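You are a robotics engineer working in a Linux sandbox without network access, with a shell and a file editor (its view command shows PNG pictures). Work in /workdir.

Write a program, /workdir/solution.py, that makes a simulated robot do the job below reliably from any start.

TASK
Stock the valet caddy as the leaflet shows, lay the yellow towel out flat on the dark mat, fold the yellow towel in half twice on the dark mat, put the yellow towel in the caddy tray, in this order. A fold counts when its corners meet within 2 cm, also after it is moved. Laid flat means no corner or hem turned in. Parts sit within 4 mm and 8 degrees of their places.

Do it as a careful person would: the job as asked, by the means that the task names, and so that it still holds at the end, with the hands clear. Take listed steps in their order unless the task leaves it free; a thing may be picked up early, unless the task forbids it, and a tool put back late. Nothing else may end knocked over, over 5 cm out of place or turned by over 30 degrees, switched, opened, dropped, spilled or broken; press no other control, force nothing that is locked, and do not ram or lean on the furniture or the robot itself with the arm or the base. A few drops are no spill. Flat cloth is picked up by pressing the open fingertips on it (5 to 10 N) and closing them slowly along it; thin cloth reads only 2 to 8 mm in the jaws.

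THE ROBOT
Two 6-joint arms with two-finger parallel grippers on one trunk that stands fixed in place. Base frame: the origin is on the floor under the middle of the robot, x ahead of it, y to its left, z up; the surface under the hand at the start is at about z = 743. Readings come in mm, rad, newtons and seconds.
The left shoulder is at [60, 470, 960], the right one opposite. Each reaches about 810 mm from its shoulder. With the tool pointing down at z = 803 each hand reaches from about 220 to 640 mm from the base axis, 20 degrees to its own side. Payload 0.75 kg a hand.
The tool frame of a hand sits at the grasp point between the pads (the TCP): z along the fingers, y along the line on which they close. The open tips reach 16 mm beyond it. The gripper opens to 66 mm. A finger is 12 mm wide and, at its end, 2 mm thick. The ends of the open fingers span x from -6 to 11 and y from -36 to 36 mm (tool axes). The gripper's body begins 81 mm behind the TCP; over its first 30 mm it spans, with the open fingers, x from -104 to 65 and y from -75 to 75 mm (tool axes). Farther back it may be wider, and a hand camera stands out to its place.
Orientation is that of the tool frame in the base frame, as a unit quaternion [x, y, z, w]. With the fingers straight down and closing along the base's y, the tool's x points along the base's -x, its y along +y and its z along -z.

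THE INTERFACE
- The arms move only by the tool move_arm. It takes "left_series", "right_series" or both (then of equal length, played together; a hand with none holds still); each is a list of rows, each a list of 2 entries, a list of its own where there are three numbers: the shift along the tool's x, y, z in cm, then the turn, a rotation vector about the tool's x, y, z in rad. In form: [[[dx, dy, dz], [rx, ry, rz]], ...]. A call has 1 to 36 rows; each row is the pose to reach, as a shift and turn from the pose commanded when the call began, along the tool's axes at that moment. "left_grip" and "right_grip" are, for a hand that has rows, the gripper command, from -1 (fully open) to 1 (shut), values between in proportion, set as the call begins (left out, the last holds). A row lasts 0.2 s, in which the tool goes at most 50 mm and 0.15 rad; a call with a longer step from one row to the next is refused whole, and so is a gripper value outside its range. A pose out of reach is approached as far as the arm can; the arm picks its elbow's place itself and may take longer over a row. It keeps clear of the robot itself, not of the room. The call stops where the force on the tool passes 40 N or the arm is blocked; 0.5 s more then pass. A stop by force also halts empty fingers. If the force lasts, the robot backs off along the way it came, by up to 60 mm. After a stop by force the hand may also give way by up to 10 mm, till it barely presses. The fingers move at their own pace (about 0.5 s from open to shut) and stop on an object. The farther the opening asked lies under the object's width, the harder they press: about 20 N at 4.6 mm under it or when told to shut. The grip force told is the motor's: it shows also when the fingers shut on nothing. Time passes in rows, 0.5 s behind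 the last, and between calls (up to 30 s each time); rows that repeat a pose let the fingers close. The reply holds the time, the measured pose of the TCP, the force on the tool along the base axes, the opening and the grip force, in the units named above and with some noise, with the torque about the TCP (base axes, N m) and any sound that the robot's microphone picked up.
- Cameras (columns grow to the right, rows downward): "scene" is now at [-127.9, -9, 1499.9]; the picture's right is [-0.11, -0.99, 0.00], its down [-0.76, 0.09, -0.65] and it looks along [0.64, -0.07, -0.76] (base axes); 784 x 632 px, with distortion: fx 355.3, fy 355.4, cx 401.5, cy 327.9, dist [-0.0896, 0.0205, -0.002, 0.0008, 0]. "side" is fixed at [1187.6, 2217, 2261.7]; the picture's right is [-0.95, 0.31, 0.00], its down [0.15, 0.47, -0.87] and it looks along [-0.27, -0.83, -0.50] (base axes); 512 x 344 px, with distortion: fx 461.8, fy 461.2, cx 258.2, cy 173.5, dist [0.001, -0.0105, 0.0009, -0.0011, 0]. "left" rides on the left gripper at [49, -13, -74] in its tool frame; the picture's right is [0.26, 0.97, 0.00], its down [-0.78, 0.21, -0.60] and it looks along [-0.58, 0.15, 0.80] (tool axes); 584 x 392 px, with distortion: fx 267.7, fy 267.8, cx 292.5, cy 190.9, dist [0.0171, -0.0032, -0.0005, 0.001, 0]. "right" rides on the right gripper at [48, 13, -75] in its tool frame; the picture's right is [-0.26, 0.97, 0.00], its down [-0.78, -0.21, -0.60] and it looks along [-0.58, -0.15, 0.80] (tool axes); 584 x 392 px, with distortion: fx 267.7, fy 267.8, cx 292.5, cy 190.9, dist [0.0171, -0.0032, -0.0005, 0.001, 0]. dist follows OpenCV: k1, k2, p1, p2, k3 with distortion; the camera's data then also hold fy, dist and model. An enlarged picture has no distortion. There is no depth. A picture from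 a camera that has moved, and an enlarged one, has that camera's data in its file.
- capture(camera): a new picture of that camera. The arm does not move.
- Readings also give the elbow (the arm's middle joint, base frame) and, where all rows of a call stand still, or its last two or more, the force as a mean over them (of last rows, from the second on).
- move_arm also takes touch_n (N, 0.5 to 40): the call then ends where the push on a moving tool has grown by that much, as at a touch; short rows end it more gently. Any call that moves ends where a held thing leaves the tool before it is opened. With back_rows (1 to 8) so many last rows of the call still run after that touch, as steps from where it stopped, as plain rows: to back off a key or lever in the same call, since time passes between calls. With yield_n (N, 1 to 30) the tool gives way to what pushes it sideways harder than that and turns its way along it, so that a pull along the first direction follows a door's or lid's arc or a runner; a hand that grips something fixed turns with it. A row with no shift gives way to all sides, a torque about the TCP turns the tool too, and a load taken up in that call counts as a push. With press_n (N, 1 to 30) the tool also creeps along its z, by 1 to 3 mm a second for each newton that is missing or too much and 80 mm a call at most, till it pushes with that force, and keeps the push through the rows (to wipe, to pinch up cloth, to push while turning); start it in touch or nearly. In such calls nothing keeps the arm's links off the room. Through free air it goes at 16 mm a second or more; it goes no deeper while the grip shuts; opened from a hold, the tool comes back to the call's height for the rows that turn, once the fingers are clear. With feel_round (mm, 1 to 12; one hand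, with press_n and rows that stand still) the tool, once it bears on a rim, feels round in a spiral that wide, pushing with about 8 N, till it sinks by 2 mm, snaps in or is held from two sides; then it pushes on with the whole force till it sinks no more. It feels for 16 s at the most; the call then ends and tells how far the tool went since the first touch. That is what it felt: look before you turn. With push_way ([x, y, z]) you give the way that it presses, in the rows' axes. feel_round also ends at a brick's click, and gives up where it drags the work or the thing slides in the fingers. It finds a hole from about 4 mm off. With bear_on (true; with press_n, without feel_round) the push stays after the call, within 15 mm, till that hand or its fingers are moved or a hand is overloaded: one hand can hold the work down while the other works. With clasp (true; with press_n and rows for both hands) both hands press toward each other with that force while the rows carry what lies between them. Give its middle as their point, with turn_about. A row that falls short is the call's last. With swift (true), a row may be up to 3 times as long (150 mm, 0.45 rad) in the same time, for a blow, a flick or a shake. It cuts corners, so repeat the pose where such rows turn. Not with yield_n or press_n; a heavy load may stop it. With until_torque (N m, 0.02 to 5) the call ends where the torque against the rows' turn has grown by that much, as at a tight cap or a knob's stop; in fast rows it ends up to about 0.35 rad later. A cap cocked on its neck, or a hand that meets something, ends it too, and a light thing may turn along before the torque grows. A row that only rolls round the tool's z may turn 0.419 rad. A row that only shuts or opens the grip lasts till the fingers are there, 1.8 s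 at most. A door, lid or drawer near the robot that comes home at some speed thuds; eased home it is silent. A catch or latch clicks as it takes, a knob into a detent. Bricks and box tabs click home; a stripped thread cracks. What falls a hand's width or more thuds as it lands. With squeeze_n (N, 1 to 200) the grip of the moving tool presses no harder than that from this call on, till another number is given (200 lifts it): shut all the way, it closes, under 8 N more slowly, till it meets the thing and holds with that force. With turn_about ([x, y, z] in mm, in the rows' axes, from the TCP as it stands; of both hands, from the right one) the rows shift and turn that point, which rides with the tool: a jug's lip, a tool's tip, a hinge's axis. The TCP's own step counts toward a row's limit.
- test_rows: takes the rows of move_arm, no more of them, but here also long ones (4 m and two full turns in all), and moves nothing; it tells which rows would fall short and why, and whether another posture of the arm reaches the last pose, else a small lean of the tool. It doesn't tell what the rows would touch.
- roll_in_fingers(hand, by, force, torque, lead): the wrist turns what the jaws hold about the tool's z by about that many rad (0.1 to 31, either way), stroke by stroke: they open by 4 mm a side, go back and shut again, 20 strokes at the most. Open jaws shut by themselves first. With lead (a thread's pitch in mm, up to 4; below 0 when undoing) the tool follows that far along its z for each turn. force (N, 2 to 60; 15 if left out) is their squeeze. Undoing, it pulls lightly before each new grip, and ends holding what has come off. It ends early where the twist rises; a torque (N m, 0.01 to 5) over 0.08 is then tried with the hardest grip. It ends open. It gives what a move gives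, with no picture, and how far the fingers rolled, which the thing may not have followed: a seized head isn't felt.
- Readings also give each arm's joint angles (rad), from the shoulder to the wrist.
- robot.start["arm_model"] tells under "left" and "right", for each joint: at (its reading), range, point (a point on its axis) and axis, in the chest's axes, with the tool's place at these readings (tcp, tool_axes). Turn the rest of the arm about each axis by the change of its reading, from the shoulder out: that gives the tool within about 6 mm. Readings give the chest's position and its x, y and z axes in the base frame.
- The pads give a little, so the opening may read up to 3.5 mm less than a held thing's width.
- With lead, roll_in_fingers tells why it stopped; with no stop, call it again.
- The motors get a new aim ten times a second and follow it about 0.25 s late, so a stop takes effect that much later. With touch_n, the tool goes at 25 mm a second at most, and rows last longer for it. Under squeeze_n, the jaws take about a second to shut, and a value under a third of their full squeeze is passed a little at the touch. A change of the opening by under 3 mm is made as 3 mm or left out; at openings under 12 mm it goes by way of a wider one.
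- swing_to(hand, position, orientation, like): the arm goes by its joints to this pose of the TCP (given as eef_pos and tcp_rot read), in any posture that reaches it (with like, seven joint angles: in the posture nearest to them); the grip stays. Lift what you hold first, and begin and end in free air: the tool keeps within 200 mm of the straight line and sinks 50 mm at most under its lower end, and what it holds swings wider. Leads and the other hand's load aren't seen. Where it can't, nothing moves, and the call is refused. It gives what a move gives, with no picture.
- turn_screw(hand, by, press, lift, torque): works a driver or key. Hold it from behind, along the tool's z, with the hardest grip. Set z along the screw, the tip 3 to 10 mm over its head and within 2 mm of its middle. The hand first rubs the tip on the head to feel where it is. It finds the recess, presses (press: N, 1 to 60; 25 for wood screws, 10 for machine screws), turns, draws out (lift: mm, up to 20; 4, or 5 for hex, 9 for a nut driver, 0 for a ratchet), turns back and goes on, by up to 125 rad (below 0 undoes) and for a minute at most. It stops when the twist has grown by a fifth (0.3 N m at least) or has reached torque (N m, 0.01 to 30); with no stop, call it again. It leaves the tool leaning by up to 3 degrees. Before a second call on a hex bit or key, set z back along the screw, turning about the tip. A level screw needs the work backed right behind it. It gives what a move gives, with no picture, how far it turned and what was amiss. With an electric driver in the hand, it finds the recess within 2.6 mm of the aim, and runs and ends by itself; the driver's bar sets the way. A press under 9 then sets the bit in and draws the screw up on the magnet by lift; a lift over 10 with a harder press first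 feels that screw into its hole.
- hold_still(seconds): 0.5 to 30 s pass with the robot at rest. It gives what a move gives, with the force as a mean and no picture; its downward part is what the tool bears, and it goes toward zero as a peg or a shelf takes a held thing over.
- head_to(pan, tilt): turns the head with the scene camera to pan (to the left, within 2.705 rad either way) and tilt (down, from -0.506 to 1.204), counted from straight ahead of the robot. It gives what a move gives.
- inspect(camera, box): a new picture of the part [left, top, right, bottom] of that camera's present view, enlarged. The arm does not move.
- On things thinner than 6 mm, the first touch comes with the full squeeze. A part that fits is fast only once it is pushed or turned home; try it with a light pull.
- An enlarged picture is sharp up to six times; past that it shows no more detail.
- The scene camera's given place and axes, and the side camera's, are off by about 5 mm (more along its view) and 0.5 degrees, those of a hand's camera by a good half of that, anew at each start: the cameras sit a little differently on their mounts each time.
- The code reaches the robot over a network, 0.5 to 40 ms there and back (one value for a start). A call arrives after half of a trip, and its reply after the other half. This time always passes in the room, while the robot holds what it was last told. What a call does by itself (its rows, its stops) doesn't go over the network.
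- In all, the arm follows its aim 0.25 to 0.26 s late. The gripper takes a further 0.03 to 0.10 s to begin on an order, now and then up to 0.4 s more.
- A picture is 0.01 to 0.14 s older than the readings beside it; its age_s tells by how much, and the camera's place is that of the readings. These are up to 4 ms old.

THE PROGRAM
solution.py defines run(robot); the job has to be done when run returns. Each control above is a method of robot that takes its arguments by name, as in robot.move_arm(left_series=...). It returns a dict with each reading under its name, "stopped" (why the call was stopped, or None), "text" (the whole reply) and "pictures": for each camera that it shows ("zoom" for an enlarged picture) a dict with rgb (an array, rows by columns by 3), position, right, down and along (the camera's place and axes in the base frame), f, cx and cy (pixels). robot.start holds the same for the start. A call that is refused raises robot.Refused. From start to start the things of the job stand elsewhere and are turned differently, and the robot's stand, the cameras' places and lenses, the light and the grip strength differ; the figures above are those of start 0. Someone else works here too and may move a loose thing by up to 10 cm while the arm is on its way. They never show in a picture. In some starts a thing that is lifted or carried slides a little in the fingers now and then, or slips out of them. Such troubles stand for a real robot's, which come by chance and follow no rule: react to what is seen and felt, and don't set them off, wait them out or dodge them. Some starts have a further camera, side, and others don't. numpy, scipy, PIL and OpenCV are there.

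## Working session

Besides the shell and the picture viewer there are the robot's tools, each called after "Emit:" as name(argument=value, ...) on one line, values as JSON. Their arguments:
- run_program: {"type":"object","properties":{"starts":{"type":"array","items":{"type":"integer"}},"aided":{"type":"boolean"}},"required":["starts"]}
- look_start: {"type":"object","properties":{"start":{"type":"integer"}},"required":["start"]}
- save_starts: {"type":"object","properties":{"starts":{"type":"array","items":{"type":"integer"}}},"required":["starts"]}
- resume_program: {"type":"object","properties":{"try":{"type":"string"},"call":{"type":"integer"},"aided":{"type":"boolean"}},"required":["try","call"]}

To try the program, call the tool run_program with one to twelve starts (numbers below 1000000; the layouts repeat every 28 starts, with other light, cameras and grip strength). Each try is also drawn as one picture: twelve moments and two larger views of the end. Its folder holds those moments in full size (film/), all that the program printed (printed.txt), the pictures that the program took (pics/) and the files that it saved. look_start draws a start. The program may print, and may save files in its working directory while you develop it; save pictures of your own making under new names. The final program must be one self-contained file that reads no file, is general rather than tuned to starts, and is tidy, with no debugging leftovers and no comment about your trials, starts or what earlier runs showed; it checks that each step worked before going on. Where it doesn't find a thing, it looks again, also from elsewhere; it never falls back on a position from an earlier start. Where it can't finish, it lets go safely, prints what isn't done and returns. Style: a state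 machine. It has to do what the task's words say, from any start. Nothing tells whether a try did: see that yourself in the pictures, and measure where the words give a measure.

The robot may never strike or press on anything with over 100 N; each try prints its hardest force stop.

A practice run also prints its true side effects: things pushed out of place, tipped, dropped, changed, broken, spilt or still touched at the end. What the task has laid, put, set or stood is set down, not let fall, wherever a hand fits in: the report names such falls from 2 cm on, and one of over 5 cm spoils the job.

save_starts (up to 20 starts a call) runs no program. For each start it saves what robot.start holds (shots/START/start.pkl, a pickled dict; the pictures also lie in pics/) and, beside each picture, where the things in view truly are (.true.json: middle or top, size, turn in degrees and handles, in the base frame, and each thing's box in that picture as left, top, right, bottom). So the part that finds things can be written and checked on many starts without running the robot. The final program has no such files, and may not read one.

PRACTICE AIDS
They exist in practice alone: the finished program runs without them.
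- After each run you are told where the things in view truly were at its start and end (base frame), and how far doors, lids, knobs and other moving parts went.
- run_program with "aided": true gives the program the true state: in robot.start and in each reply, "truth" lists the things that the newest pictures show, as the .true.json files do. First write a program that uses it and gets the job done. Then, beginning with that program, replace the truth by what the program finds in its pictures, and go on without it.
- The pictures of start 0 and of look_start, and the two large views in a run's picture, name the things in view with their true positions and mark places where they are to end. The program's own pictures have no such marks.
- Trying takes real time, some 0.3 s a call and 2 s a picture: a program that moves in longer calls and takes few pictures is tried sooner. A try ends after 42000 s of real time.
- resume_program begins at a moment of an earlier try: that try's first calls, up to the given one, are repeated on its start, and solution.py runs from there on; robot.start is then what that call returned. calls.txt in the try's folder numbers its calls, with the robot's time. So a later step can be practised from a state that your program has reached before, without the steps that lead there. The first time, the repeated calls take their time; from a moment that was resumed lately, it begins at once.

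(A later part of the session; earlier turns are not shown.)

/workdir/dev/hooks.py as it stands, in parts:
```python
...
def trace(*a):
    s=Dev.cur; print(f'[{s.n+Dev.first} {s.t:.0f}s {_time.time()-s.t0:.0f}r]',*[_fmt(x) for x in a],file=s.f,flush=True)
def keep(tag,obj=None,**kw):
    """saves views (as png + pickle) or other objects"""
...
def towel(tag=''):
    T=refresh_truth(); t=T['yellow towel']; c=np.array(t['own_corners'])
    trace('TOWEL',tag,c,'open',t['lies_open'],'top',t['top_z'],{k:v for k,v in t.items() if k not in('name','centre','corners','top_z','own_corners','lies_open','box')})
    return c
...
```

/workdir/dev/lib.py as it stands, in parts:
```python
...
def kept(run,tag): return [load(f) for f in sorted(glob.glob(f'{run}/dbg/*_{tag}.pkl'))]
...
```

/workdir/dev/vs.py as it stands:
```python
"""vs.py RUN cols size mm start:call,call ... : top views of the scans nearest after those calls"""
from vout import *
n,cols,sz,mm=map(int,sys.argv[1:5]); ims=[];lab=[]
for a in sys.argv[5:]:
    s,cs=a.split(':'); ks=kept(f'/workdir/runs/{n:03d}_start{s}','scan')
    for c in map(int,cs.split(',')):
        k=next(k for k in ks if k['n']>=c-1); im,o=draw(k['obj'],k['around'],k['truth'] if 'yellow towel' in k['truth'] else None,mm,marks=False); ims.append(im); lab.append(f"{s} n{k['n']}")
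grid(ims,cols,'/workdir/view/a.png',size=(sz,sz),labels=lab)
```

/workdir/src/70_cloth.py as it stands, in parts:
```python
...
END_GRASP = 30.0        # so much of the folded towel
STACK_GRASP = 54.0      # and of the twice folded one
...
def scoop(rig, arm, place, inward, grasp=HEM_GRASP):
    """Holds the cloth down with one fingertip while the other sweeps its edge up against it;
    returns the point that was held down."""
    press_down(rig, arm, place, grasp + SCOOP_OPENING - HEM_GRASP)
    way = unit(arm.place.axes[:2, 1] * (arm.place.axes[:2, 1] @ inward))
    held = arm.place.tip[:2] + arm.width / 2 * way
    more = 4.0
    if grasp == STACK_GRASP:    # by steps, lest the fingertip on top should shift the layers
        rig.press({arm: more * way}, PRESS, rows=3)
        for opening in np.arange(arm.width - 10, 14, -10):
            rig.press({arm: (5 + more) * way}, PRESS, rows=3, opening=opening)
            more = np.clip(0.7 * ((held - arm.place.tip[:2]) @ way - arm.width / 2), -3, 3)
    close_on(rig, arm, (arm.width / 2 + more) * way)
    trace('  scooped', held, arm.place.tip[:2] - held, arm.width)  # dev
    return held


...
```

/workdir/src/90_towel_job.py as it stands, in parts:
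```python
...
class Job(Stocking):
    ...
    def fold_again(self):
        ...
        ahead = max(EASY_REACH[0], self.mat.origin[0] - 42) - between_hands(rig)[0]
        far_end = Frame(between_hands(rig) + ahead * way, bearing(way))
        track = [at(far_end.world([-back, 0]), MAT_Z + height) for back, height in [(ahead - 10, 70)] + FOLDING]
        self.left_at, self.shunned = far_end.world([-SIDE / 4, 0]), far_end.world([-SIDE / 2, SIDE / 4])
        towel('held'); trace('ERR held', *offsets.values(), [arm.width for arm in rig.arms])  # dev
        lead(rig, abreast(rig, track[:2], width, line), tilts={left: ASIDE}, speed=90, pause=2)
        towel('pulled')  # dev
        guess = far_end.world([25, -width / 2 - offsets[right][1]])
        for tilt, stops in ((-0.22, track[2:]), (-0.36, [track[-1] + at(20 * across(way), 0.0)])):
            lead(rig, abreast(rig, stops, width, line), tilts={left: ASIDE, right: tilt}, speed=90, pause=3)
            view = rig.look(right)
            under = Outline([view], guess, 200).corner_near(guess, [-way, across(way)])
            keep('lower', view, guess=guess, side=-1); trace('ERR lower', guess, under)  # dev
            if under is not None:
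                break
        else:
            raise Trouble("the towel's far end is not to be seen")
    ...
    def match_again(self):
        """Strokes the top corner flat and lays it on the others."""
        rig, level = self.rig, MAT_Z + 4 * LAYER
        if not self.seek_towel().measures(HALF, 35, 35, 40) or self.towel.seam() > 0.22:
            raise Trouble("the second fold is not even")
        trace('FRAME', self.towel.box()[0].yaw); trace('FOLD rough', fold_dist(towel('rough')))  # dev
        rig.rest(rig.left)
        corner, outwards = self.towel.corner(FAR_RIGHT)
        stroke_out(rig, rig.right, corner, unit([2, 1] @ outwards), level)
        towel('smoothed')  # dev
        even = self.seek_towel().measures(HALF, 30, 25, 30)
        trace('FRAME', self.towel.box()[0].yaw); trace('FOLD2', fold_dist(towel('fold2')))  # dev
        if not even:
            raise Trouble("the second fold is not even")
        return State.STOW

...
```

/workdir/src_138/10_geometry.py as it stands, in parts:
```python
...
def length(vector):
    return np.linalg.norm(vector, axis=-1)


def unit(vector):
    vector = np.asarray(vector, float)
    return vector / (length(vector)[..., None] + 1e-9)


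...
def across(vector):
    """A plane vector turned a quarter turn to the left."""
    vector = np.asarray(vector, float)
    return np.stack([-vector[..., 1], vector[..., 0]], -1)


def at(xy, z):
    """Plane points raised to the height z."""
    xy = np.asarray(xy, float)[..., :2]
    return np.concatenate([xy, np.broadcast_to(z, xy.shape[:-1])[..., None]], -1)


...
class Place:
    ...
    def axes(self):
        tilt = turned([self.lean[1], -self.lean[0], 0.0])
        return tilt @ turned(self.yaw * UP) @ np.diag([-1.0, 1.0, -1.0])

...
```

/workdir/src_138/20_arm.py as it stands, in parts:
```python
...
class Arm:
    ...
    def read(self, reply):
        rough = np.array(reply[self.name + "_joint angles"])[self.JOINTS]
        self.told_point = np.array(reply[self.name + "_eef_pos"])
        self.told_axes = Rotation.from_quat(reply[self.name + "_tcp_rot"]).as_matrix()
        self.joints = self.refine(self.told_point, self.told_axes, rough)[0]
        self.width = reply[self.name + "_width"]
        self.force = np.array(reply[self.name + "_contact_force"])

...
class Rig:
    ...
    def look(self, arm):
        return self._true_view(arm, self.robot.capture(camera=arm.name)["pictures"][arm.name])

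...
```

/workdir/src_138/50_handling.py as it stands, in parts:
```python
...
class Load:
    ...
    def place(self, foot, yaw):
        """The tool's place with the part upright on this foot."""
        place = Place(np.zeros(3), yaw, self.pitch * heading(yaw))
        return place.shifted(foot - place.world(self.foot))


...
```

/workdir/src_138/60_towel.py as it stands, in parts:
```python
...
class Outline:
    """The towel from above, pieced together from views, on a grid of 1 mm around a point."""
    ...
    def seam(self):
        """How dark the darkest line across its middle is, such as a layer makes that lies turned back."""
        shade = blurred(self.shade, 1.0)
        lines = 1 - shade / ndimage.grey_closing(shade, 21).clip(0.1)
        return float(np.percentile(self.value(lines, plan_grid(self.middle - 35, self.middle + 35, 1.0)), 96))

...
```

View /workdir/view/a.png

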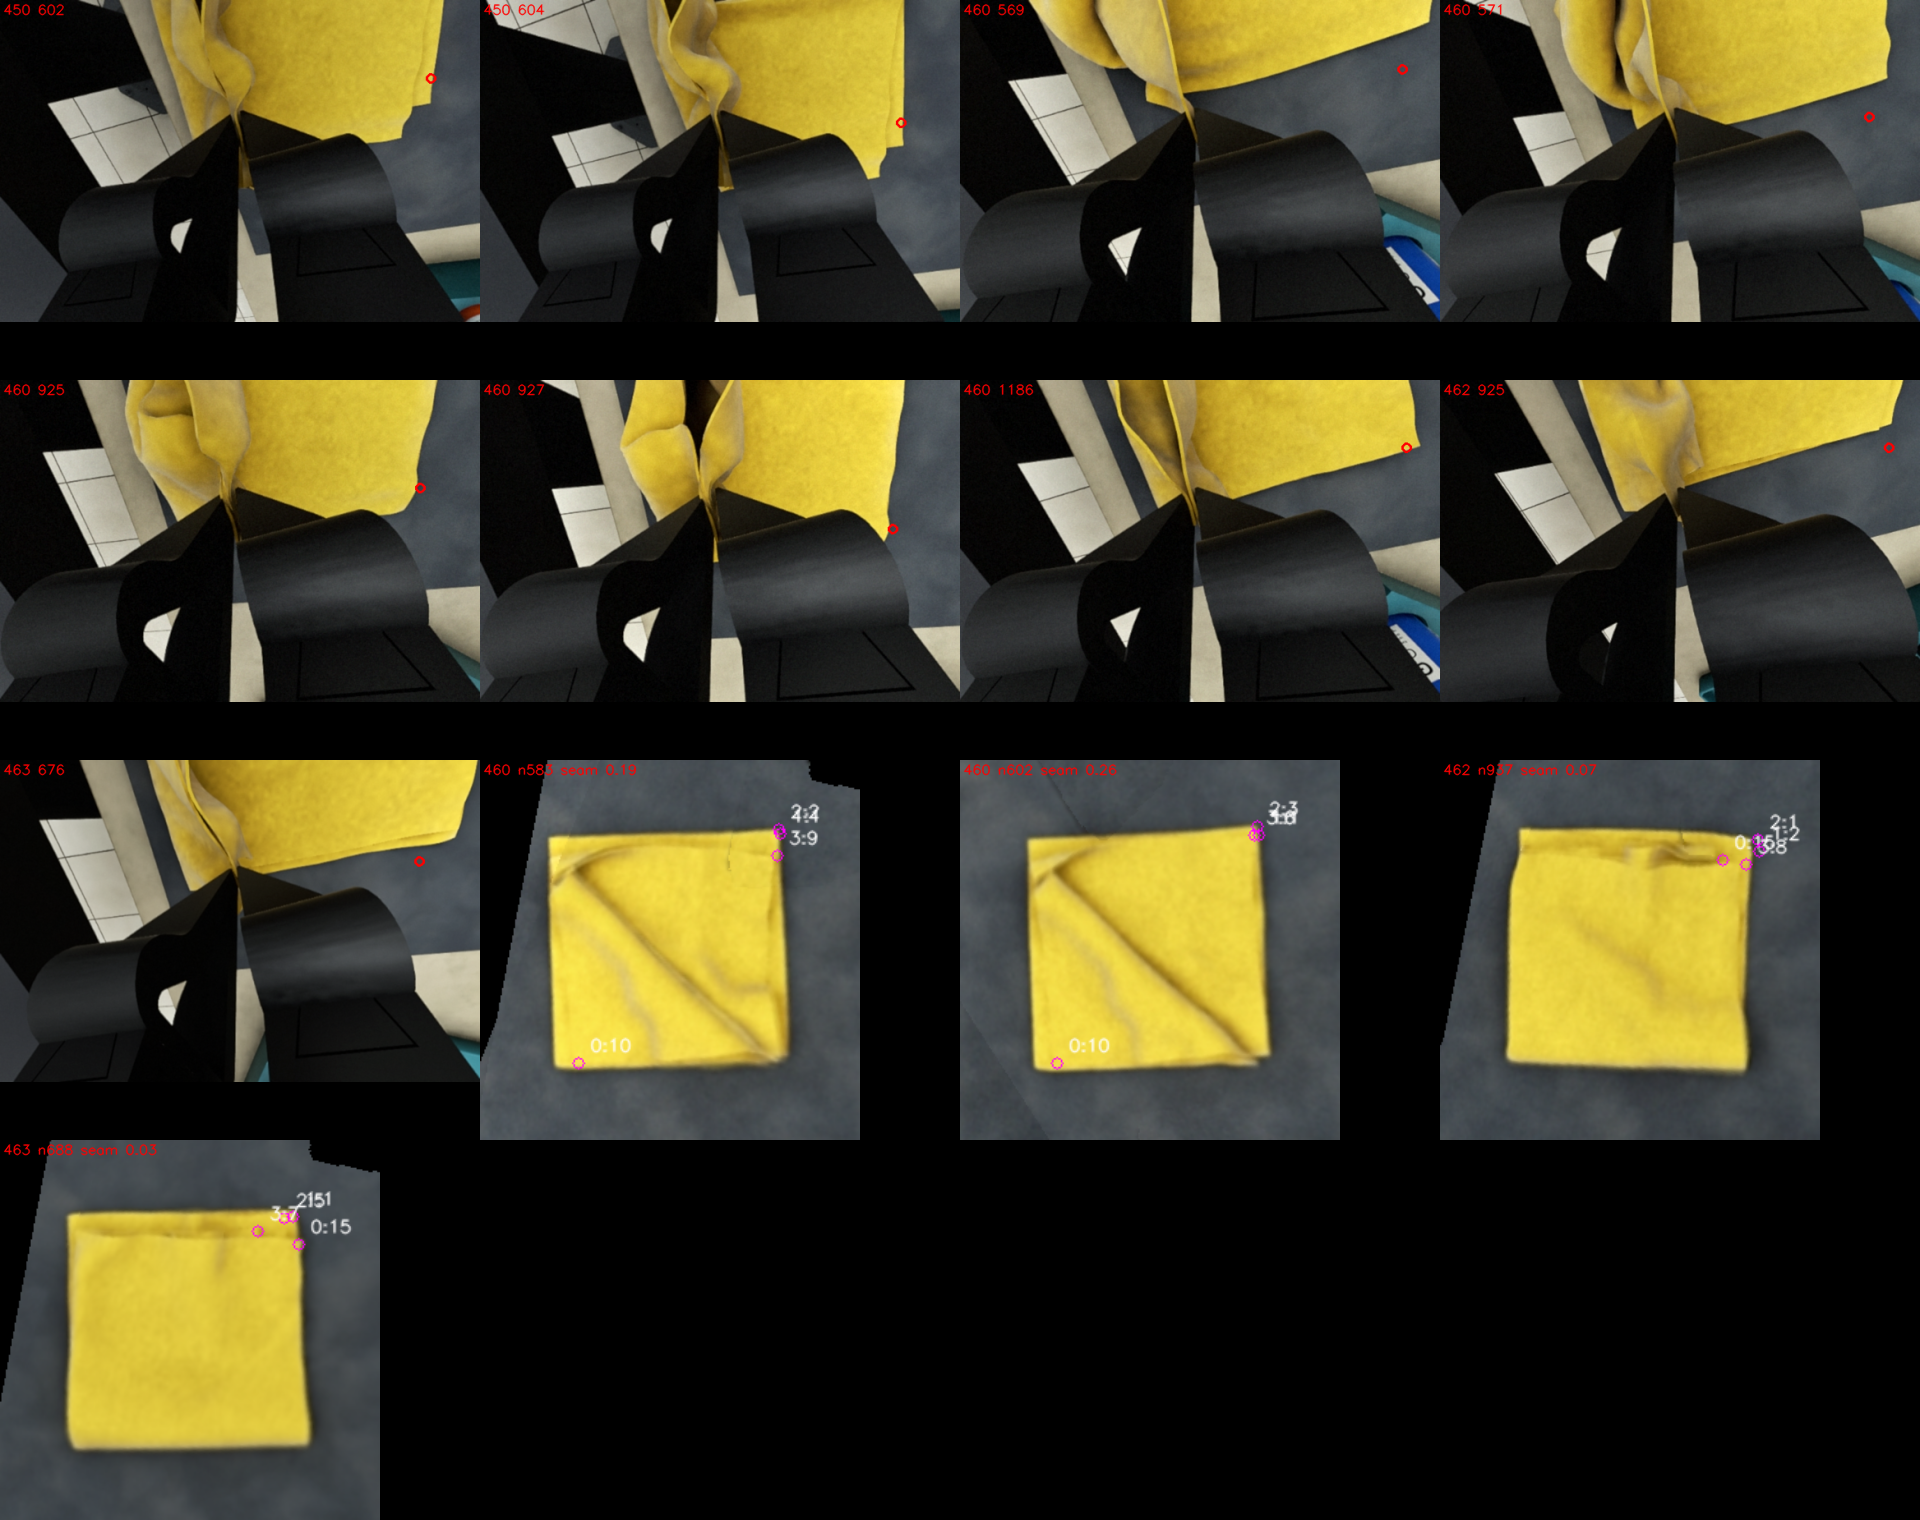

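```bash
cd /workdir; grep -n "DIPS =\|dip=.*layers\|ASIDE, 0\." src_*/70_cloth.py src_*/90_towel_job.py | cut -c1-200; grep -ln "dip\|DIP" exp/*.py | grep -v res; grep -n "DIPS\|dip" exp/x[0-9]*.py exp/y*.py exp/x_*.py exp/s*.py | cut -c1-220 | head -20; cd dev; python3 - <<'E'
from vout import *
import re
for r in sorted(glob.glob('/workdir/runs/13[5-8]_start*')+glob.glob('/workdir/runs/129_start*')):
    L=open(r+'/log.txt').read().split('\n'); out=[]
    want=[(int(l[1:].split()[0]),l.split()[4],l) for l in L if 'TOWEL rough' in l or 'TOWEL fold2' in l]
    if not want: continue
    ks=kept(r,'scan')
    for n,tag,l in want:
        k=[k for k in ks if k['n']<=n][-1]; c=np.array(eval(re.search(r'\[\[.*?\]\]',l)[0]))
        out.append('%s %.2f(%d)'%(tag[0],Outline(k['obj'],np.array(k['around']),260).seam(),length(c[:,None]-c).max()))
    print(r[-12:],*out)
E
```

```text
src_047/70_cloth.py:91:                       dip=(layers - 0.5) * LAYER / (grasp + 1))
src_048/70_cloth.py:92:                       dip=(layers - 0.5) * LAYER / (grasp + 1))
src_081/70_cloth.py:10:DIPS = {1: 0.033, 2: 0.13, 4: 0.21}         # a hand's lean with one fingertip on so many layers
src_081/70_cloth.py:100:                       dip=DIPS[layers])
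src_089/70_cloth.py:10:DIPS = {1: 0.033, 2: 0.135, 4: 0.2}         # a hand's lean with one fingertip on so many layers
src_089/70_cloth.py:101:                       dip=DIPS[layers])
src_094/70_cloth.py:10:DIPS = {1: 0.033, 2: 0.135, 4: 0.2}         # a hand's lean with one fingertip on so many layers
src_094/70_cloth.py:104:                       dip=DIPS[layers])
src_110/70_cloth.py:11:DIPS = {1: 0.033, 2: 0.135, 4: 0.2}         # a hand's lean with one fingertip on so many layers
src_110/70_cloth.py:105:                       dip=DIPS[layers])
src_113/70_cloth.py:11:DIPS = {0: -0.12, 1: 0.033, 2: 0.135, 4: 0.2}       # a hand's lean with one fingertip on so many layers
src_113/70_cloth.py:125:                       dip=DIPS[layers])
src_114/70_cloth.py:12:DIPS = {0: -0.12, 1: 0.033, 2: 0.135, 4: 0.2}       # a hand's lean with one fingertip on so many layers
src_114/70_cloth.py:121:                       dip=DIPS[layers] + more_dip)
src_117/70_cloth.py:11:DIPS = {0: -0.12, 1: 0.033, 2: 0.135, 4: 0.2}       # a hand's lean with one fingertip on so many layers
src_117/70_cloth.py:120:                       dip=DIPS[layers] + more_dip)
src_129/70_cloth.py:13:DIPS = {0: -0.12, 1: 0.033, 2: 0.135, 4: 0.12}      # a hand's lean with one fingertip on so many layers
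src_129/70_cloth.py:122:                       dip=DIPS[layers] + more_dip)
src_135/70_cloth.py:13:DIPS = {0: -0.12, 1: 0.033, 2: 0.135, 4: 0.12}      # a hand's lean with one fingertip on so many layers
src_135/70_cloth.py:122:                       dip=DIPS[layers] + more_dip)
src_136/70_cloth.py:13:DIPS = {0: -0.12, 1: 0.033, 2: 0.135, 4: 0.12}      # a hand's lean with one fingertip on so many layers
src_136/70_cloth.py:122:                       dip=DIPS[layers] + more_dip)
src_137/70_cloth.py:13:DIPS = {0: -0.12, 1: 0.033, 2: 0.135, 4: 0.12}      # a hand's lean with one fingertip on so many layers
src_137/70_cloth.py:122:                       dip=DIPS[layers] + more_dip)
src_138/70_cloth.py:13:DIPS = {0: -0.12, 1: 0.033, 2: 0.135, 4: 0.12}      # a hand's lean with one fingertip on so many layers
src_138/70_cloth.py:122:                       dip=DIPS[layers] + more_dip)
src_114/90_towel_job.py:265:            inset, tilt, more_dip = (-24, 0.0, 0.0) if arm is left else (20, ASIDE, 0.05)
src_117/90_towel_job.py:276:            inset, tilt, more_dip = (-20, ASIDE, 0.05) if arm is left else (24, 0.0, 0.0)
src_129/90_towel_job.py:283:            inset, tilt, more_dip = (-20, ASIDE, 0.05) if arm is left else (24, 0.0, 0.0)
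src_135/90_towel_job.py:284:            inset, tilt, more_dip = (-20, ASIDE, 0.05) if arm is left else (24, 0.0, 0.0)
src_136/90_towel_job.py:322:            inset, tilt, more_dip = (-20, ASIDE, 0.05) if arm is left else (24, 0.0, 0.0)
src_137/90_towel_job.py:312:            inset, tilt, more_dip = (-20, ASIDE, 0.05) if arm is left else (24, 0.0, 0.0)
src_138/90_towel_job.py:328:            inset, tilt, more_dip = (-20, ASIDE, 0.05) if arm is left else (24, 0.0, 0.0)
exp/v.py
exp/x10.py
exp/x_105.py
exp/x_old.py
exp/z2.py
exp/x10.py:17:        g=scoop_place(arm,held,inward,MAT_Z,4,arm.azimuth(held)+roll,grasp=D,more_dip=DIP)
exp/x_105.py:36:        places[arm]=pinch_place(arm,c+FRINGE*(inward+along)+(flap+opening/2)*d+inset*n,d,CLOTH_Z-.5*(flap<0),-arm.side*(math.pi/2-angle),dip=.033*(flap<0))
exp/x_old.py:24:    place=pinch_place(arm, middle, inward, MAT_Z + layers * LAYER / 2, yaw, tilt, held - middle, dip=step / (grasp + 6))
exp/x_old.py:91:    dips=[min(math.asin(min(thick/(w+2),1)),most) for w in widths]; half=[w/2*math.cos(d) for w,d in zip(widths,dips)]
exp/x_old.py:92:    place=pinch_place(arm,held-half[0]*inward,inward,MAT_Z+thick/2,yaw,tilt,half[0]*inward,dip=dips[0]); trace('ERR place',place.yaw,place.lean)
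exp/x_old.py:95:        press_turn(rig,arm,1.1*(half[k-1]-half[k])*inward,(dips[k]-dips[k-1])*inward,4,widths[k],squeeze_n=squeeze)
129_start337 r 0.03(26) f 0.04(15)
129_start342 r 0.01(27) f 0.02(21)
129_start345 r 0.02(22) f 0.03(20)
129_start352 r 0.04(33) f 0.03(18)
129_start355 r 0.04(29) f 0.07(19)
129_start358 r 0.03(30) f 0.02(30)
129_start361 r 0.04(26) f 0.03(35)
135_start375 r 0.03(21) f 0.03(15)
136_start397 r 0.03(37) f 0.03(22)
136_start398 r 0.20(91) f 0.23(85)
137_start421 r 0.03(12) f 0.03(9)
137_start424 r 0.08(30) f 0.04(22)
137_start426 r 0.03(21) f 0.03(17)
137_start430 r 0.05(19) f 0.03(11)
137_start433 r 0.04(33) f 0.03(18)
137_start436 r 0.04(15) f 0.03(13)
137_start439 r 0.02(31) f 0.03(18)
137_start444 r 0.04(17) f 0.04(17)
137_start445 r 0.03(18) f 0.03(12)
138_start451 r 0.04(52) f 0.03(51)
138_start455 r 0.03(29) f 0.03(16)
138_start457 r 0.03(74) f 0.03(70) r 0.05(42) f 0.04(26)
138_start460 r 0.19(210) f 0.26(212) r 0.03(17) f 0.03(18)
138_start462 r 0.07(31) f 0.04(31)
138_start463 r 0.03(30) f 0.03(27)
138_start466 r 0.03(23) f 0.04(15) r 0.05(28) f 0.04(18)
138_start470 r 0.04(36) f 0.05(35)
138_start471 r 0.03(17) f 0.03(12)
```

```bash
cd /workdir; python3 - <<'E'
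import sys; sys.path.insert(0,'dev'); from edit import *
sub(J,("self.towel.seam() > 0.22","self.towel.seam() > 0.14"),
("for tilt, stops in ((-0.22, track[2:]), (-0.36, [track[-1] + at(20 * across(way), 0.0)])):","for tilt, stops in ((-0.22, track[2:]), (-0.36, [track[-1] + at(20 * across(way), 0.0)]), (-0.02, track[-1:])):"))
sub(C,('''    way = unit(arm.place.axes[:2, 1] * (arm.place.axes[:2, 1] @ inward))
''','''    way = unit(arm.place.axes[:2, 1] * (arm.place.axes[:2, 1] @ inward))
    if END_GRASP <= grasp < STACK_GRASP: keep('end', rig.look(arm))  # dev
'''),
('''    trace('  scooped', held,''','''    if END_GRASP <= grasp < STACK_GRASP: keep('end', rig.look(arm))  # dev
    trace('  scooped', held,'''))
E
cat src/80_stock.py src/50_handling.py; grep -n -B14 -A6 "not in the fingers" runs/138_start465/log.txt | cut -c1-200
```

```text
# ---------------------------------------------------------------- the job

class State(IntEnum):
    CALIBRATE = auto()
    READ_LEAFLET = auto()
    FIND_CADDY = auto()
    FIND_PARTS = auto()
    NEXT_PART = auto()
    HAND_OVER = auto()
    SEAT_PART = auto()
    CHECK_STOCK = auto()
    FIND_TOWEL = auto()
    DRAW_OUT = auto()
    DOUBLE = auto()
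    TAKE_SECOND = auto()
    OPEN_OUT = auto()
    STRETCH = auto()
    SPREAD = auto()
    TURN_BACK = auto()
    FOLD_ONCE = auto()
    MATCH_ONCE = auto()
    FOLD_AGAIN = auto()
    MATCH_AGAIN = auto()
    STOW = auto()
    CHECK_TRAY = auto()
    DONE = auto()


class Stocking:
    """The states that find the bench's things and stock the caddy."""

    def __init__(self, robot):
        self.rig = Rig(robot)
        self.first_views = [View(picture) for name, picture in robot.start["pictures"].items() if name != "side"]
        self.failures = Counter()
        self.mat = self.caddy = self.layout = self.part = None
        self.feet = {}          # where the parts stand that are not yet in the caddy
        self.seated = []

    def standing(self, but=None):
        loose = [(part.shape, foot) for part, foot in self.feet.items() if part is not but]
        return loose + [(part.shape, self.seat_of(part)) for part in self.seated]

    def seat_of(self, part):
        return at(self.caddy.world(self.layout[part]), HOLE_Z)

    def level_at(self, xy):
        return MAT_Z if np.all(np.abs(self.mat.local(xy)) < MAT_HALF) else BENCH_Z

    def looks(self, arm, targets, distance, turn=0):
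        """Views down on some points; each further turn takes them from another side."""
        views = []
        for target in targets:
            places = arm.viewpoints(target, distance, HOVER_Z + 40)
            if places:
                self.rig.travel(arm, places[turn % len(places)], height=HOVER_Z + 40,
                                opening=FULL_OPENING, pause=2)
                views.append(self.rig.look(arm))
        return views

    def calibrate(self):
        rig, turn = self.rig, self.failures[State.CALIBRATE]
        mat = self.mat or rough_mat(self.first_views)
        middle = mat.origin if mat else rig.left.shoulder[:2] * [1, 0] + [400.0, 0.0]
        for arm in rig.arms:
            rig.rest(arm)
        shots = [shot for arm in rig.arms for shot in survey(rig, arm, middle, 1 - 0.06 * turn)]
        self.mat = rough_mat([view for _, view in shots])
        if self.mat is None:
            raise Trouble("the mat is not to be seen")
        self.mat, misfit = calibrate(rig, self.mat, shots)
        trace('cal', self.mat.origin, self.mat.yaw * 1000, misfit)  # dev
        keep('cal', dict(mat=self.mat, L=(rig.left.offsets, rig.left.mount), R=(rig.right.offsets, rig.right.mount)))  # dev
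        if misfit > 0.6:
            raise Trouble("the pictures of the mat do not agree")
        for arm in rig.arms:
            balance_white(arm, self.mat, [view for own, view in shots if own is arm])
        return State.READ_LEAFLET

    def read_leaflet(self):
        rig, arm, turn = self.rig, self.rig.right, self.failures[State.READ_LEAFLET]
        for sideways in (-200, -80, -320, 40, 160):
            target = at(self.mat.world([MAT_HALF[0] + 90, sideways - 30 * turn]), 850.0 - 20 * turn)
            place = arm.aimed(target, 400, 0.0, np.array([0.7 - 0.1 * turn, 0.0]))
            if not arm.reaches(place):
                continue
            rig.go({arm: place}, opening=FULL_OPENING, pause=2)
            view = rig.look(arm)
            keep('leaf', view)  # dev
            for corners in caddy_drawings(view)[:3]:
                close = rig.enlarge(arm, view, view.origin + 400 * view.sight(corners) @ view.axes.T, 8)
                keep('leafz', close)  # dev
                for outline in caddy_drawings(close)[:2]:
                    self.layout = read_drawing(close, outline)
                    if self.layout:
                        trace('leaflet', sideways, [self.layout[part][0] for part in PARTS])  # dev
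                        return State.FIND_CADDY
        raise Trouble("the leaflet could not be read")

    def refined_caddy(self, view, caddy):
        for part in self.seated:
            view = without(view, part.shape, at(caddy.world(self.layout[part]), HOLE_Z))
        return measure_caddy(view, caddy, [self.layout[part] for part in self.seated])

    def locate_caddy(self, turn=0):
        arm, views = self.rig.right, []
        around = self.caddy.origin if self.caddy else self.mat.world([0.0, -2 * MAT_HALF[1]])
        for shift in ([0, 0], [0, -150], [120, 0], [-100, 0], [0, 150]):
            views += self.looks(arm, [at(around + shift, BLOCK_Z)], 420, turn)
            caddy, sure = find_caddy(views, around - 250, around + 250)
            trace('caddy', sure, caddy and caddy.origin)  # dev
            if sure > 0.45:
                for view in self.looks(arm, [at(caddy.world(BLOCK.mean(0)), BLOCK_Z)], 330, turn):
                    views.append(view)
                    caddy = find_caddy([view], caddy.origin - 30, caddy.origin + 30)[0] or caddy
                    caddy = self.refined_caddy(view, caddy)
                    if caddy:
                        self.caddy = caddy
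                        return view
        raise Trouble("the caddy is not to be seen")

    def find_caddy(self):
        self.locate_caddy(self.failures[State.FIND_CADDY])
        self.rig.rest(self.rig.right)
        return State.FIND_PARTS

    def find_parts(self):
        rig, turn = self.rig, sum(self.failures.values())
        wanted = [part for part in PARTS if part not in self.seated]
        low, high = self.mat.origin + WORK_AREA
        holes = [at(self.seat_of(part)[:2] + part.shape.radius * heading(np.arange(7)), BLOCK_Z) for part in wanted]
        views = []
        for arm, rows, least in ((rig.left, (480, 330), 0.45), (rig.left, (180, 40), 0.4),
                                 (rig.right, (-100, -350), 0.3)):
            rig.rest(rig.other(arm))
            spots = [[-130, rows[1]], [-130, rows[0]], [20, rows[0]], [20, rows[1]]]
            views += [view.behind(holes) for view in self.looks(arm, at(self.mat.world(spots), 800.0), 360, turn)]
            found = find_parts(views, wanted, low, high)
            keep('items', views)  # dev
            trace('parts', *[(part.colour, xy, sure) for part, (xy, sure) in found.items()])  # dev
            self.feet = {part: at(xy, self.level_at(xy)) for part, (xy, sure) in found.items() if sure > least}
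            if len(self.feet) == len(wanted) and (turn == 0 or arm is rig.right):
                return State.NEXT_PART
        raise Trouble("not all parts are to be seen")

    def next_part(self):
        if not self.feet:
            return State.CHECK_STOCK
        middle = self.handover_spot()
        self.part = min(self.feet, key=lambda part: (part.shape is STICK, self.layout[part][0] != 0,
                                                     length(self.feet[part] - middle)))
        near = length(self.feet[self.part][:2] - self.rig.right.shoulder[:2]) < 570
        return State.SEAT_PART if near else State.HAND_OVER

    def handover_spot(self, part=None):
        """A free spot on the mat, as near to both shoulders as may be."""
        spots = self.mat.world(plan_grid(30 - MAT_HALF, MAT_HALF - 29, 10.0).reshape(-1, 2))
        cost = np.max([length(spots - arm.shoulder[:2]) for arm in self.rig.arms], 0)
        cost += 2 * np.maximum(DECK_X + 125 - spots[:, 0], 0)
        for _, foot in self.standing(but=part) if part else []:
            cost += 3 * np.maximum(90 - length(spots - foot[:2]), 0)
        return at(spots[cost.argmin()], MAT_Z)

    def hand_over(self):
        rig, part = self.rig, self.part
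        standing = self.standing(but=part)
        rig.rest(rig.right)
        pick_up(rig, rig.left, part, self.feet[part], grips(part), standing)
        self.feet[part] = set_down(rig, rig.left, self.handover_spot(part), standing)
        return State.SEAT_PART

    def seat_part(self):
        rig, arm, part = self.rig, self.rig.right, self.part
        rig.rest(rig.left)
        standing = self.standing(but=part)
        load = best_grip(rig, arm, grips(part), self.seat_of(part), standing)[0]
        pick_up(rig, arm, part, self.feet[part], [load], standing)
        yaw = best_grip(rig, arm, [arm.load], self.seat_of(part), standing)[1].yaw
        peek = 7 * heading(yaw)     # so that the hole shows beside the held part
        carry(rig, arm, at(self.seat_of(part)[:2] + peek, BLOCK_Z + 30), yaw, standing)
        for attempt in range(3):
            view = check_load(rig, arm, play=3.0 if attempt else 1.2)
            view = without(view, part.shape, arm.place.world(arm.load.foot))
            caddy = self.refined_caddy(view, self.caddy)
            if caddy is None:
                raise Trouble("the caddy is not where it was")
            trace('  caddy moved', caddy.origin - self.caddy.origin, (caddy.yaw - self.caddy.yaw) * 1000)  # dev
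            self.caddy = caddy
            nudge = 1.5 * (attempt > 0) * heading(2.4 * (attempt + 2 * self.failures[State.SEAT_PART]))
            if sink_into(rig, arm, self.seat_of(part)[:2] + nudge, yaw):
                release(rig, arm)
                report(part)  # dev
                del self.feet[part]
                self.seated.append(part)
                return State.NEXT_PART if self.in_its_hole(rig.look(arm), part) else State.CHECK_STOCK
            rig.go({arm: [arm.load.place(at(self.seat_of(part)[:2] + shift, BLOCK_Z + 25), yaw)
                          for shift in (0.0, peek)]}, speed=50, pause=2)
        raise Trouble(f"the {part.name} does not go into its hole")

    def in_its_hole(self, view, part):
        seat = self.seat_of(part)
        sure = find_parts([view], [part], seat[:2] - 6, seat[:2] + 6, HOLE_Z)[part][1]
        trace('  seated', part.colour, sure)  # dev
        return sure > 0.35

    def check_stock(self):
        """Looks at the caddy, and again from other sides at each part that does not show in its hole."""
        arm = self.rig.right
        view = self.locate_caddy(self.failures[State.CHECK_STOCK])
        keep('stock', view, caddy=self.caddy)  # dev
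        missing = []
        for part in self.seated:
            top = self.seat_of(part) + part.shape.height * UP
            closer = (other for turn in range(4) for other in self.looks(arm, [top], 240, turn))
            if not any(self.in_its_hole(seen, part) for seen in itertools.chain([view], closer)):
                missing.append(part)
        self.rig.rest(arm)
        self.seated = [part for part in self.seated if part not in missing]
        if missing:
            raise Trouble(f"the {missing[0].name} does not stand in its hole")
        return State.FIND_TOWEL if len(self.seated) == len(PARTS) else State.FIND_PARTS

    def let_go(self):
        """Stands a held part on the mat and raises both hands."""
        for arm in self.rig.arms:
            arm.load = arm.load and felt_load(arm)
            if arm.load:
                self.feet[self.part] = set_down(self.rig, arm, self.handover_spot(self.part),
                                                self.standing(but=self.part))


# ---------------------------------------------------------------- handling the parts

HOVER_Z = 905.0     # the open fingers clear the bottles


def hand_points(opening):
    """Points on the fingers, the camera and the gripper's body, in the tool's axes."""
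    points = []
    for (z0, xs0, ys0), (z1, xs1, ys1) in zip(FINGER_SECTIONS, FINGER_SECTIONS[1:]):
        for share in np.linspace(0, 1, 5):
            xs, ys = (np.add(a, share * np.subtract(b, a)) for a, b in ((xs0, xs1), (ys0, ys1)))
            points += [[x, side * (opening / 2 + y), z0 + share * (z1 - z0)] for side in (1, -1)
                       for x in np.linspace(*xs, 3) for y in np.linspace(*ys, 3)]
    points += [[x, y, -62] for x in (35, 55, 75) for y in (-35, 0, 35)]
    points += [[x, y, -90 if x < -45 else -81] for x in np.linspace(-104, 65, 9) for y in np.linspace(-75, 75, 7)]
    return np.array(points + [[-104, y, z] for y in (-25, 0, 25) for z in (-105, -130, -150)])


def clearance(place, opening, standing):
    """How far the hand at a place stays from the robot's deck and the standing parts."""
    points, body = place.world(hand_points(opening)), place.world(BODY_POINTS)
    gaps = [np.maximum(body[:, 0] - DECK_X, body[:, 2] - DECK_Z) - 10]
    for shape, foot in standing:
        apart, above = length(points[:, :2] - foot[:2]), points[:, 2] - foot[2]
        gaps += [np.maximum(apart - shape.radius, above - shape.height + shape.cap),
                 np.maximum(apart - shape.top_radius, above - shape.height)]
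    return np.concatenate(gaps).min()


@dataclass
class Load:
    """How an upright part sits in the fingers: its foot in the tool's axes, and how far the
    tool leans along its heading."""
    part: Part
    foot: np.ndarray
    pitch: float

    @classmethod
    def planned(cls, part, pitch):
        return cls(part, part.shape.grip * np.array([math.sin(pitch), 0.0, math.cos(pitch)]), pitch)

    @property
    def shape(self):
        return self.part.shape

    @property
    def axis(self):
        return -np.array([math.sin(self.pitch), 0.0, math.cos(self.pitch)])

    @property
    def opening(self):
        return 2 * self.shape.radius + 11

    def place(self, foot, yaw):
        """The tool's place with the part upright on this foot."""
        place = Place(np.zeros(3), yaw, self.pitch * heading(yaw))
        return place.shifted(foot - place.world(self.foot))


def ranked_grips(arm, loads, foot, standing):
    """Pairs of load and tool place for a part standing on this foot, the best first."""
    found = []
    for load, roll in itertools.product(loads, np.arange(-2.6, 2.61, 0.13)):
        place = load.place(foot, arm.azimuth(foot) + roll)
        gap = clearance(place, load.opening, standing)
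        found.append((min(gap, 8) + 0.3 * min(gap, 25) - 20 * abs(load.pitch) - 0.7 * abs(roll), load, place))
    spare = at(10 * heading(arm.azimuth(foot)), 50.0)
    for _, load, place in sorted(found, key=lambda entry: -entry[0]):
        if arm.reaches(place, place.shifted(spare)):
            yield load, place


def best_grip(rig, arm, loads, foot, standing):
    for load, place in itertools.islice(ranked_grips(arm, loads, foot, standing), 0, 200, 2):
        if foot[0] > DECK_X + 90 or rig.allows(arm, place.shifted([-4.0, 0.0, 0.0])):
            trace('  grip gap', clearance(place, load.opening, standing), 'pitch', load.pitch, 'roll', place.yaw - arm.azimuth(foot))  # dev
            return load, place
    raise Trouble(f"the {arm.name} hand does not reach {np.round(foot)}")


def grips(part):
    return [Load.planned(part, pitch) for pitch in (0.0, 0.12, -0.12, 0.25, -0.25, 0.4, -0.4)]


def measure_held(view, tool, load, play):
    """The load as the hand's picture shows it, however far it has slid along its axis and
    within some play across it; None if the part's edges do not show."""
    def changed(values, slide):
        foot = load.foot - (slide + values[3]) * load.axis + [values[0], values[2], 0.0]
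        return replace(load, foot=foot, pitch=load.pitch + (values[0] - values[1]) / load.shape.height)

    def edges(moved):
        return part_edges(load.shape, tool.world(moved.foot), tool.axes @ moved.axis, view.origin)

    spans = [play, 2.5, play / 3, 3.5]
    fits = [(*fit_edges(view, lambda values: edges(changed(values, slide)), spans, load.part.colour), slide)
            for slide in (0, 6, -6, 12, 18, 24, 30, 36)]
    values, contrast, slide = max(fits, key=lambda fit: fit[1] * (1 - 0.005 * abs(fit[2])))
    trace('  held', values, slide, contrast)  # dev
    return replace(changed(values, slide), pitch=load.pitch) if contrast > 0.2 else None


def felt_load(arm):
    """The load as the fingers' opening tells it: as it was, slid down to its cap, or gone."""
    load, shape = arm.load, arm.load.shape
    if abs(arm.width - 2 * shape.radius) < 7:
        return load
    if abs(arm.width - 2 * shape.top_radius) < 6:
        slide = max(shape.height - shape.cap + load.foot @ load.axis, 0.0)
        return replace(load, foot=load.foot - slide * load.axis)
    return None


def feel_load(arm):
    arm.load = felt_load(arm)
    if arm.load is None:
        raise Trouble("a part is not in the fingers")


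def check_load(rig, arm, play=1.2):
    """Makes sure that the part is still in the fingers, and takes in how it sits there."""
    feel_load(arm)
    view = rig.look(arm)
    keep('held', view, tool=arm.place, load=(arm.load.foot, arm.load.pitch, arm.load.shape.height), part=arm.load.part.name)  # dev
    arm.load = measure_held(view, arm.place, arm.load, play) or arm.load
    return view


def pick_up(rig, arm, part, foot, loads, standing):
    """Takes an upright part, after a close look for it, and lifts it a little."""
    for _ in range(3):
        load, place = best_grip(rig, arm, loads, foot, standing)
        hover = arm.within_reach(place.at_height(HOVER_Z))
        rig.travel(arm, hover, height=HOVER_Z + 30, opening=load.opening, pause=2)
        view = rig.look(arm)
        xy, sure = find_parts([view], [part], foot[:2] - 110, foot[:2] + 110)[part]
        keep('hover', view, part=part.name, foot=foot)  # dev
        least = 0.18 if length(xy - foot[:2]) < 10 else 0.35
        seen = measure_standing(view, part, at(xy, foot[2])) if sure > least else None
        trace(part.colour, 'seen', sure, xy - foot[:2], None if seen is None else seen - foot)  # dev
        if seen is None:
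            break
        moved, foot = length(seen - foot), seen
        if moved < 15:
            return grasp(rig, arm, load, foot, place.yaw)
    raise Trouble(f"the {part.name} is not where it was")


def grasp(rig, arm, load, foot, yaw):
    place = load.place(foot, yaw)
    above = place.at_height(foot[2] + load.shape.height + TIP + 10)
    rig.go({arm: above}, speed=80, pause=3)
    rig.settle(arm, above, within=2.0)
    if rig.move({arm: place}, touch_n=14, pause=2) and arm.place.point[2] > place.point[2] + 8:
        rig.go({arm: above}, speed=80)
        raise Trouble("the fingers met something on the way down")
    rig.settle(arm, place, within=2.0, tries=2)
    rig.stay([arm], 3, opening=0.0)
    up = UP @ arm.place.axes
    arm.load = Load(load.part, arm.place.local(foot) * [1, 0, 1], math.atan2(-up[0], -up[2]))
    trace('  shut', arm.width, arm.place.local(foot), up * 1000)  # dev
    rig.move({arm: arm.load.place(foot + 25 * UP, yaw)}, speed=80, pause=1)
    check_load(rig, arm, play=4.0)


def carry(rig, arm, foot, yaw, standing, lowest=BENCH_Z + 25):
    """Brings the held part's foot to a point, as low as the standing parts allow."""
    load, here = arm.load, arm.place
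    start = here.world(load.foot)
    shares = np.linspace(0, 1, 40)
    track = start + shares[:, None] * (foot - start)
    level = max(lowest, start[2], foot[2])
    for level in np.arange(level, BENCH_Z + 165, 15):
        places = [load.place(at(point, level), here.yaw + share * (yaw - here.yaw))
                  for point, share in zip(track, shares)]
        if (all(clearance(place, arm.width, standing) > 25 for place in places)
                and np.all(track[:, 0] > DECK_X + load.shape.radius + 20)
                and all(level > other[2] + shape.height + 22
                        or length(track[:, :2] - other[:2]).min() > shape.radius + load.shape.radius + 25
                        for shape, other in standing)):
            break
    lifted, over = (arm.within_reach(load.place(at(end, level), turn)) for end, turn in ((start, here.yaw), (foot, yaw)))
    trace('  carry at', level)  # dev
    for leg, (goal, speed) in enumerate([(lifted, 100), (lifted, 100), (over, 180), (load.place(foot, yaw), 80)]):
        goal = goal.shifted(goal.axes @ (load.foot - arm.load.foot))
        if length(goal.point - arm.place.point) > 6:
            stopped = rig.move({arm: goal}, speed=speed, pause=2)
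            feel_load(arm)
            if stopped:
                raise Trouble(f"a carry ended early: {stopped}")
        if leg == 0:        # a part that has slid is lifted further before it sets out
            check_load(rig, arm)


def release(rig, arm):
    """Opens a little and draws the fingers straight up off the part."""
    load, arm.load = arm.load, None
    rig.stay([arm], 3, opening=load.opening - 2)
    here = arm.place
    rise = here.world(load.foot)[2] + load.shape.height + TIP + 15 - here.point[2]
    rig.go({arm: here.shifted(0.4 * rise * UP)}, speed=50)
    rig.go({arm: arm.within_reach(here.shifted(rise * UP))}, speed=100)
    rig.go({arm: arm.within_reach(here.at_height(HOVER_Z + 30))})


def set_down(rig, arm, spot, standing):
    """Stands the held part on a spot and lets go; returns its foot."""
    yaw = best_grip(rig, arm, [arm.load], spot, standing)[1].yaw
    carry(rig, arm, spot + 30 * UP, yaw, standing)
    check_load(rig, arm)
    rig.go({arm: arm.load.place(spot + 10 * UP, yaw)}, speed=50, pause=1)
    for _ in range(3):
        rig.move({arm: arm.load.place(spot - 3 * UP, yaw)}, touch_n=12, pause=2)
        foot = arm.place.world(arm.load.foot)
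        trace('  set', foot - spot, arm.force)  # dev
        if foot[2] < spot[2] + 3:
            break
    release(rig, arm)
    return at(foot, spot[2])


def sink_into(rig, arm, hole, yaw):
    """Lowers the held part into a hole; tells whether it went in and down to the bottom."""
    load, rim = arm.load, at(hole, BLOCK_Z)
    for height in (12, 6):
        rig.go({arm: load.place(rim + height * UP, yaw)}, speed=40, pause=3)
    rig.settle(arm, load.place(rim + 6 * UP, yaw), load.foot, within=0.8, tries=4)
    here = arm.place
    stopped = rig.move({arm: here.shifted(rim - 9 * UP - here.world(load.foot))}, touch_n=14, pause=2)
    trace('  enter', bool(stopped), arm.place.world(load.foot) - rim, arm.force)  # dev
    if arm.place.world(load.foot)[2] > BLOCK_Z - 4.5:
        return False
    for _ in range(3):
        stopped = rig.move({arm: load.place(at(hole, HOLE_Z), yaw)}, touch_n=14, pause=2)
        trace('  sink', bool(stopped), arm.place.world(load.foot) - rim, arm.force)  # dev
        if arm.place.world(load.foot)[2] < HOLE_Z + 6:
            break
    return arm.place.world(load.foot)[2] < HOLE_Z + 14


53-[105 165s 171r]   seated orange 0.74
54-[105 165s 171r] == NEXT_PART
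55-[105 165s 171r] SAVED job
56-[105 165s 171r] == HAND_OVER
57-[105 165s 171r] SAVED job
58-[107 167s 173r]   grip gap 23.00 pitch 0.00 roll -0.00
59-[109 169s 175r] blue seen 0.73 [-6.0,0.0] [-1.67,-0.72,0.0]
60-[110 171s 176r]   settle [-0.65,0.52] 0.90 4.64
61-[111 175s 179r]   settle [1.13,1.23] 0.09 3.15
62-[112 176s 181r]   shut 39.80 [-0.9,1.2,66.0] [0.6,3.1,-1000.0]
63-[114 178s 183r]   held [-1.06,-0.42,0.42,-0.58] 0 0.38
64-[114 178s 183r]   grip gap 44.42 pitch -0.00 roll -0.00
65-[114 178s 183r]   carry at 848.00
66-[115 180s 186r]    ! move_arm stopped in row 6 (left hand): the held thing left the tool; the commanded pose is now the measured one
67:[115 180s 186r] TROUBLE a part is not in the fingers
68-[115 180s 186r] == FIND_CADDY
69-[115 180s 186r] SAVED job
70-[117 183s 189r] caddy 0.61 [452.5,-483.2]
71-[119 186s 193r] caddy contrast 0.42
72-[120 189s 196r] == FIND_PARTS
73-[120 189s 196r] SAVED job
```

```bash
cd /workdir/dev; python3 vs.py 138 4 480 420 450:946,1036,1300,1333 471:1120,1198 470:472,720 448:479,724 462:463,529; for a in 450:946 450:1036 450:1300 450:1333 471:1120 471:1198 470:720 462:529; do grep -h "^\[${a#*:} .*measures" ../runs/138_start${a%:*}/log.txt | head -1; done
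```

```text
[946 1660s 3004r] measures [455.5,-53.0] 0.08 [-7.3,1.2,-1.1,-5.9] rag 19.04 area 1.02
[1036 1834s 3246r] measures [436.8,-44.4] 0.08 [-4.03,-1.1,-3.04,-4.17] rag 18.72 area 1.02
[1300 2336s 4093r] measures [455.1,-53.2] 0.10 [-4.13,-2.29,-1.55,-4.08] rag 19.15 area 1.02
[1333 2401s 4175r] measures [455.3,-47.7] 0.12 [-8.1,-1.4,-1.7,-2.5] rag 16.44 area 1.02
[1120 1936s 3491r] measures [422.4,-5.5] -0.12 [-3.2,-1.5,-2.3,-11.0] rag 9.56 area 1.02
[1198 2086s 3761r] measures [434.8,-8.3] -0.07 [-0.52,-2.56,-3.57,-1.6] rag 14.42 area 1.03
[720 1230s 1951r] measures [432.1,-7.8] 0.05 [-7.3,-1.5,-3.1,0.7] rag 10.74 area 1.02
[529 848s 1210r] measures [425.9,-14.8] 0.02 [5.6,-7.5,-31.9,-6.0] rag 12.47 area 0.99
```

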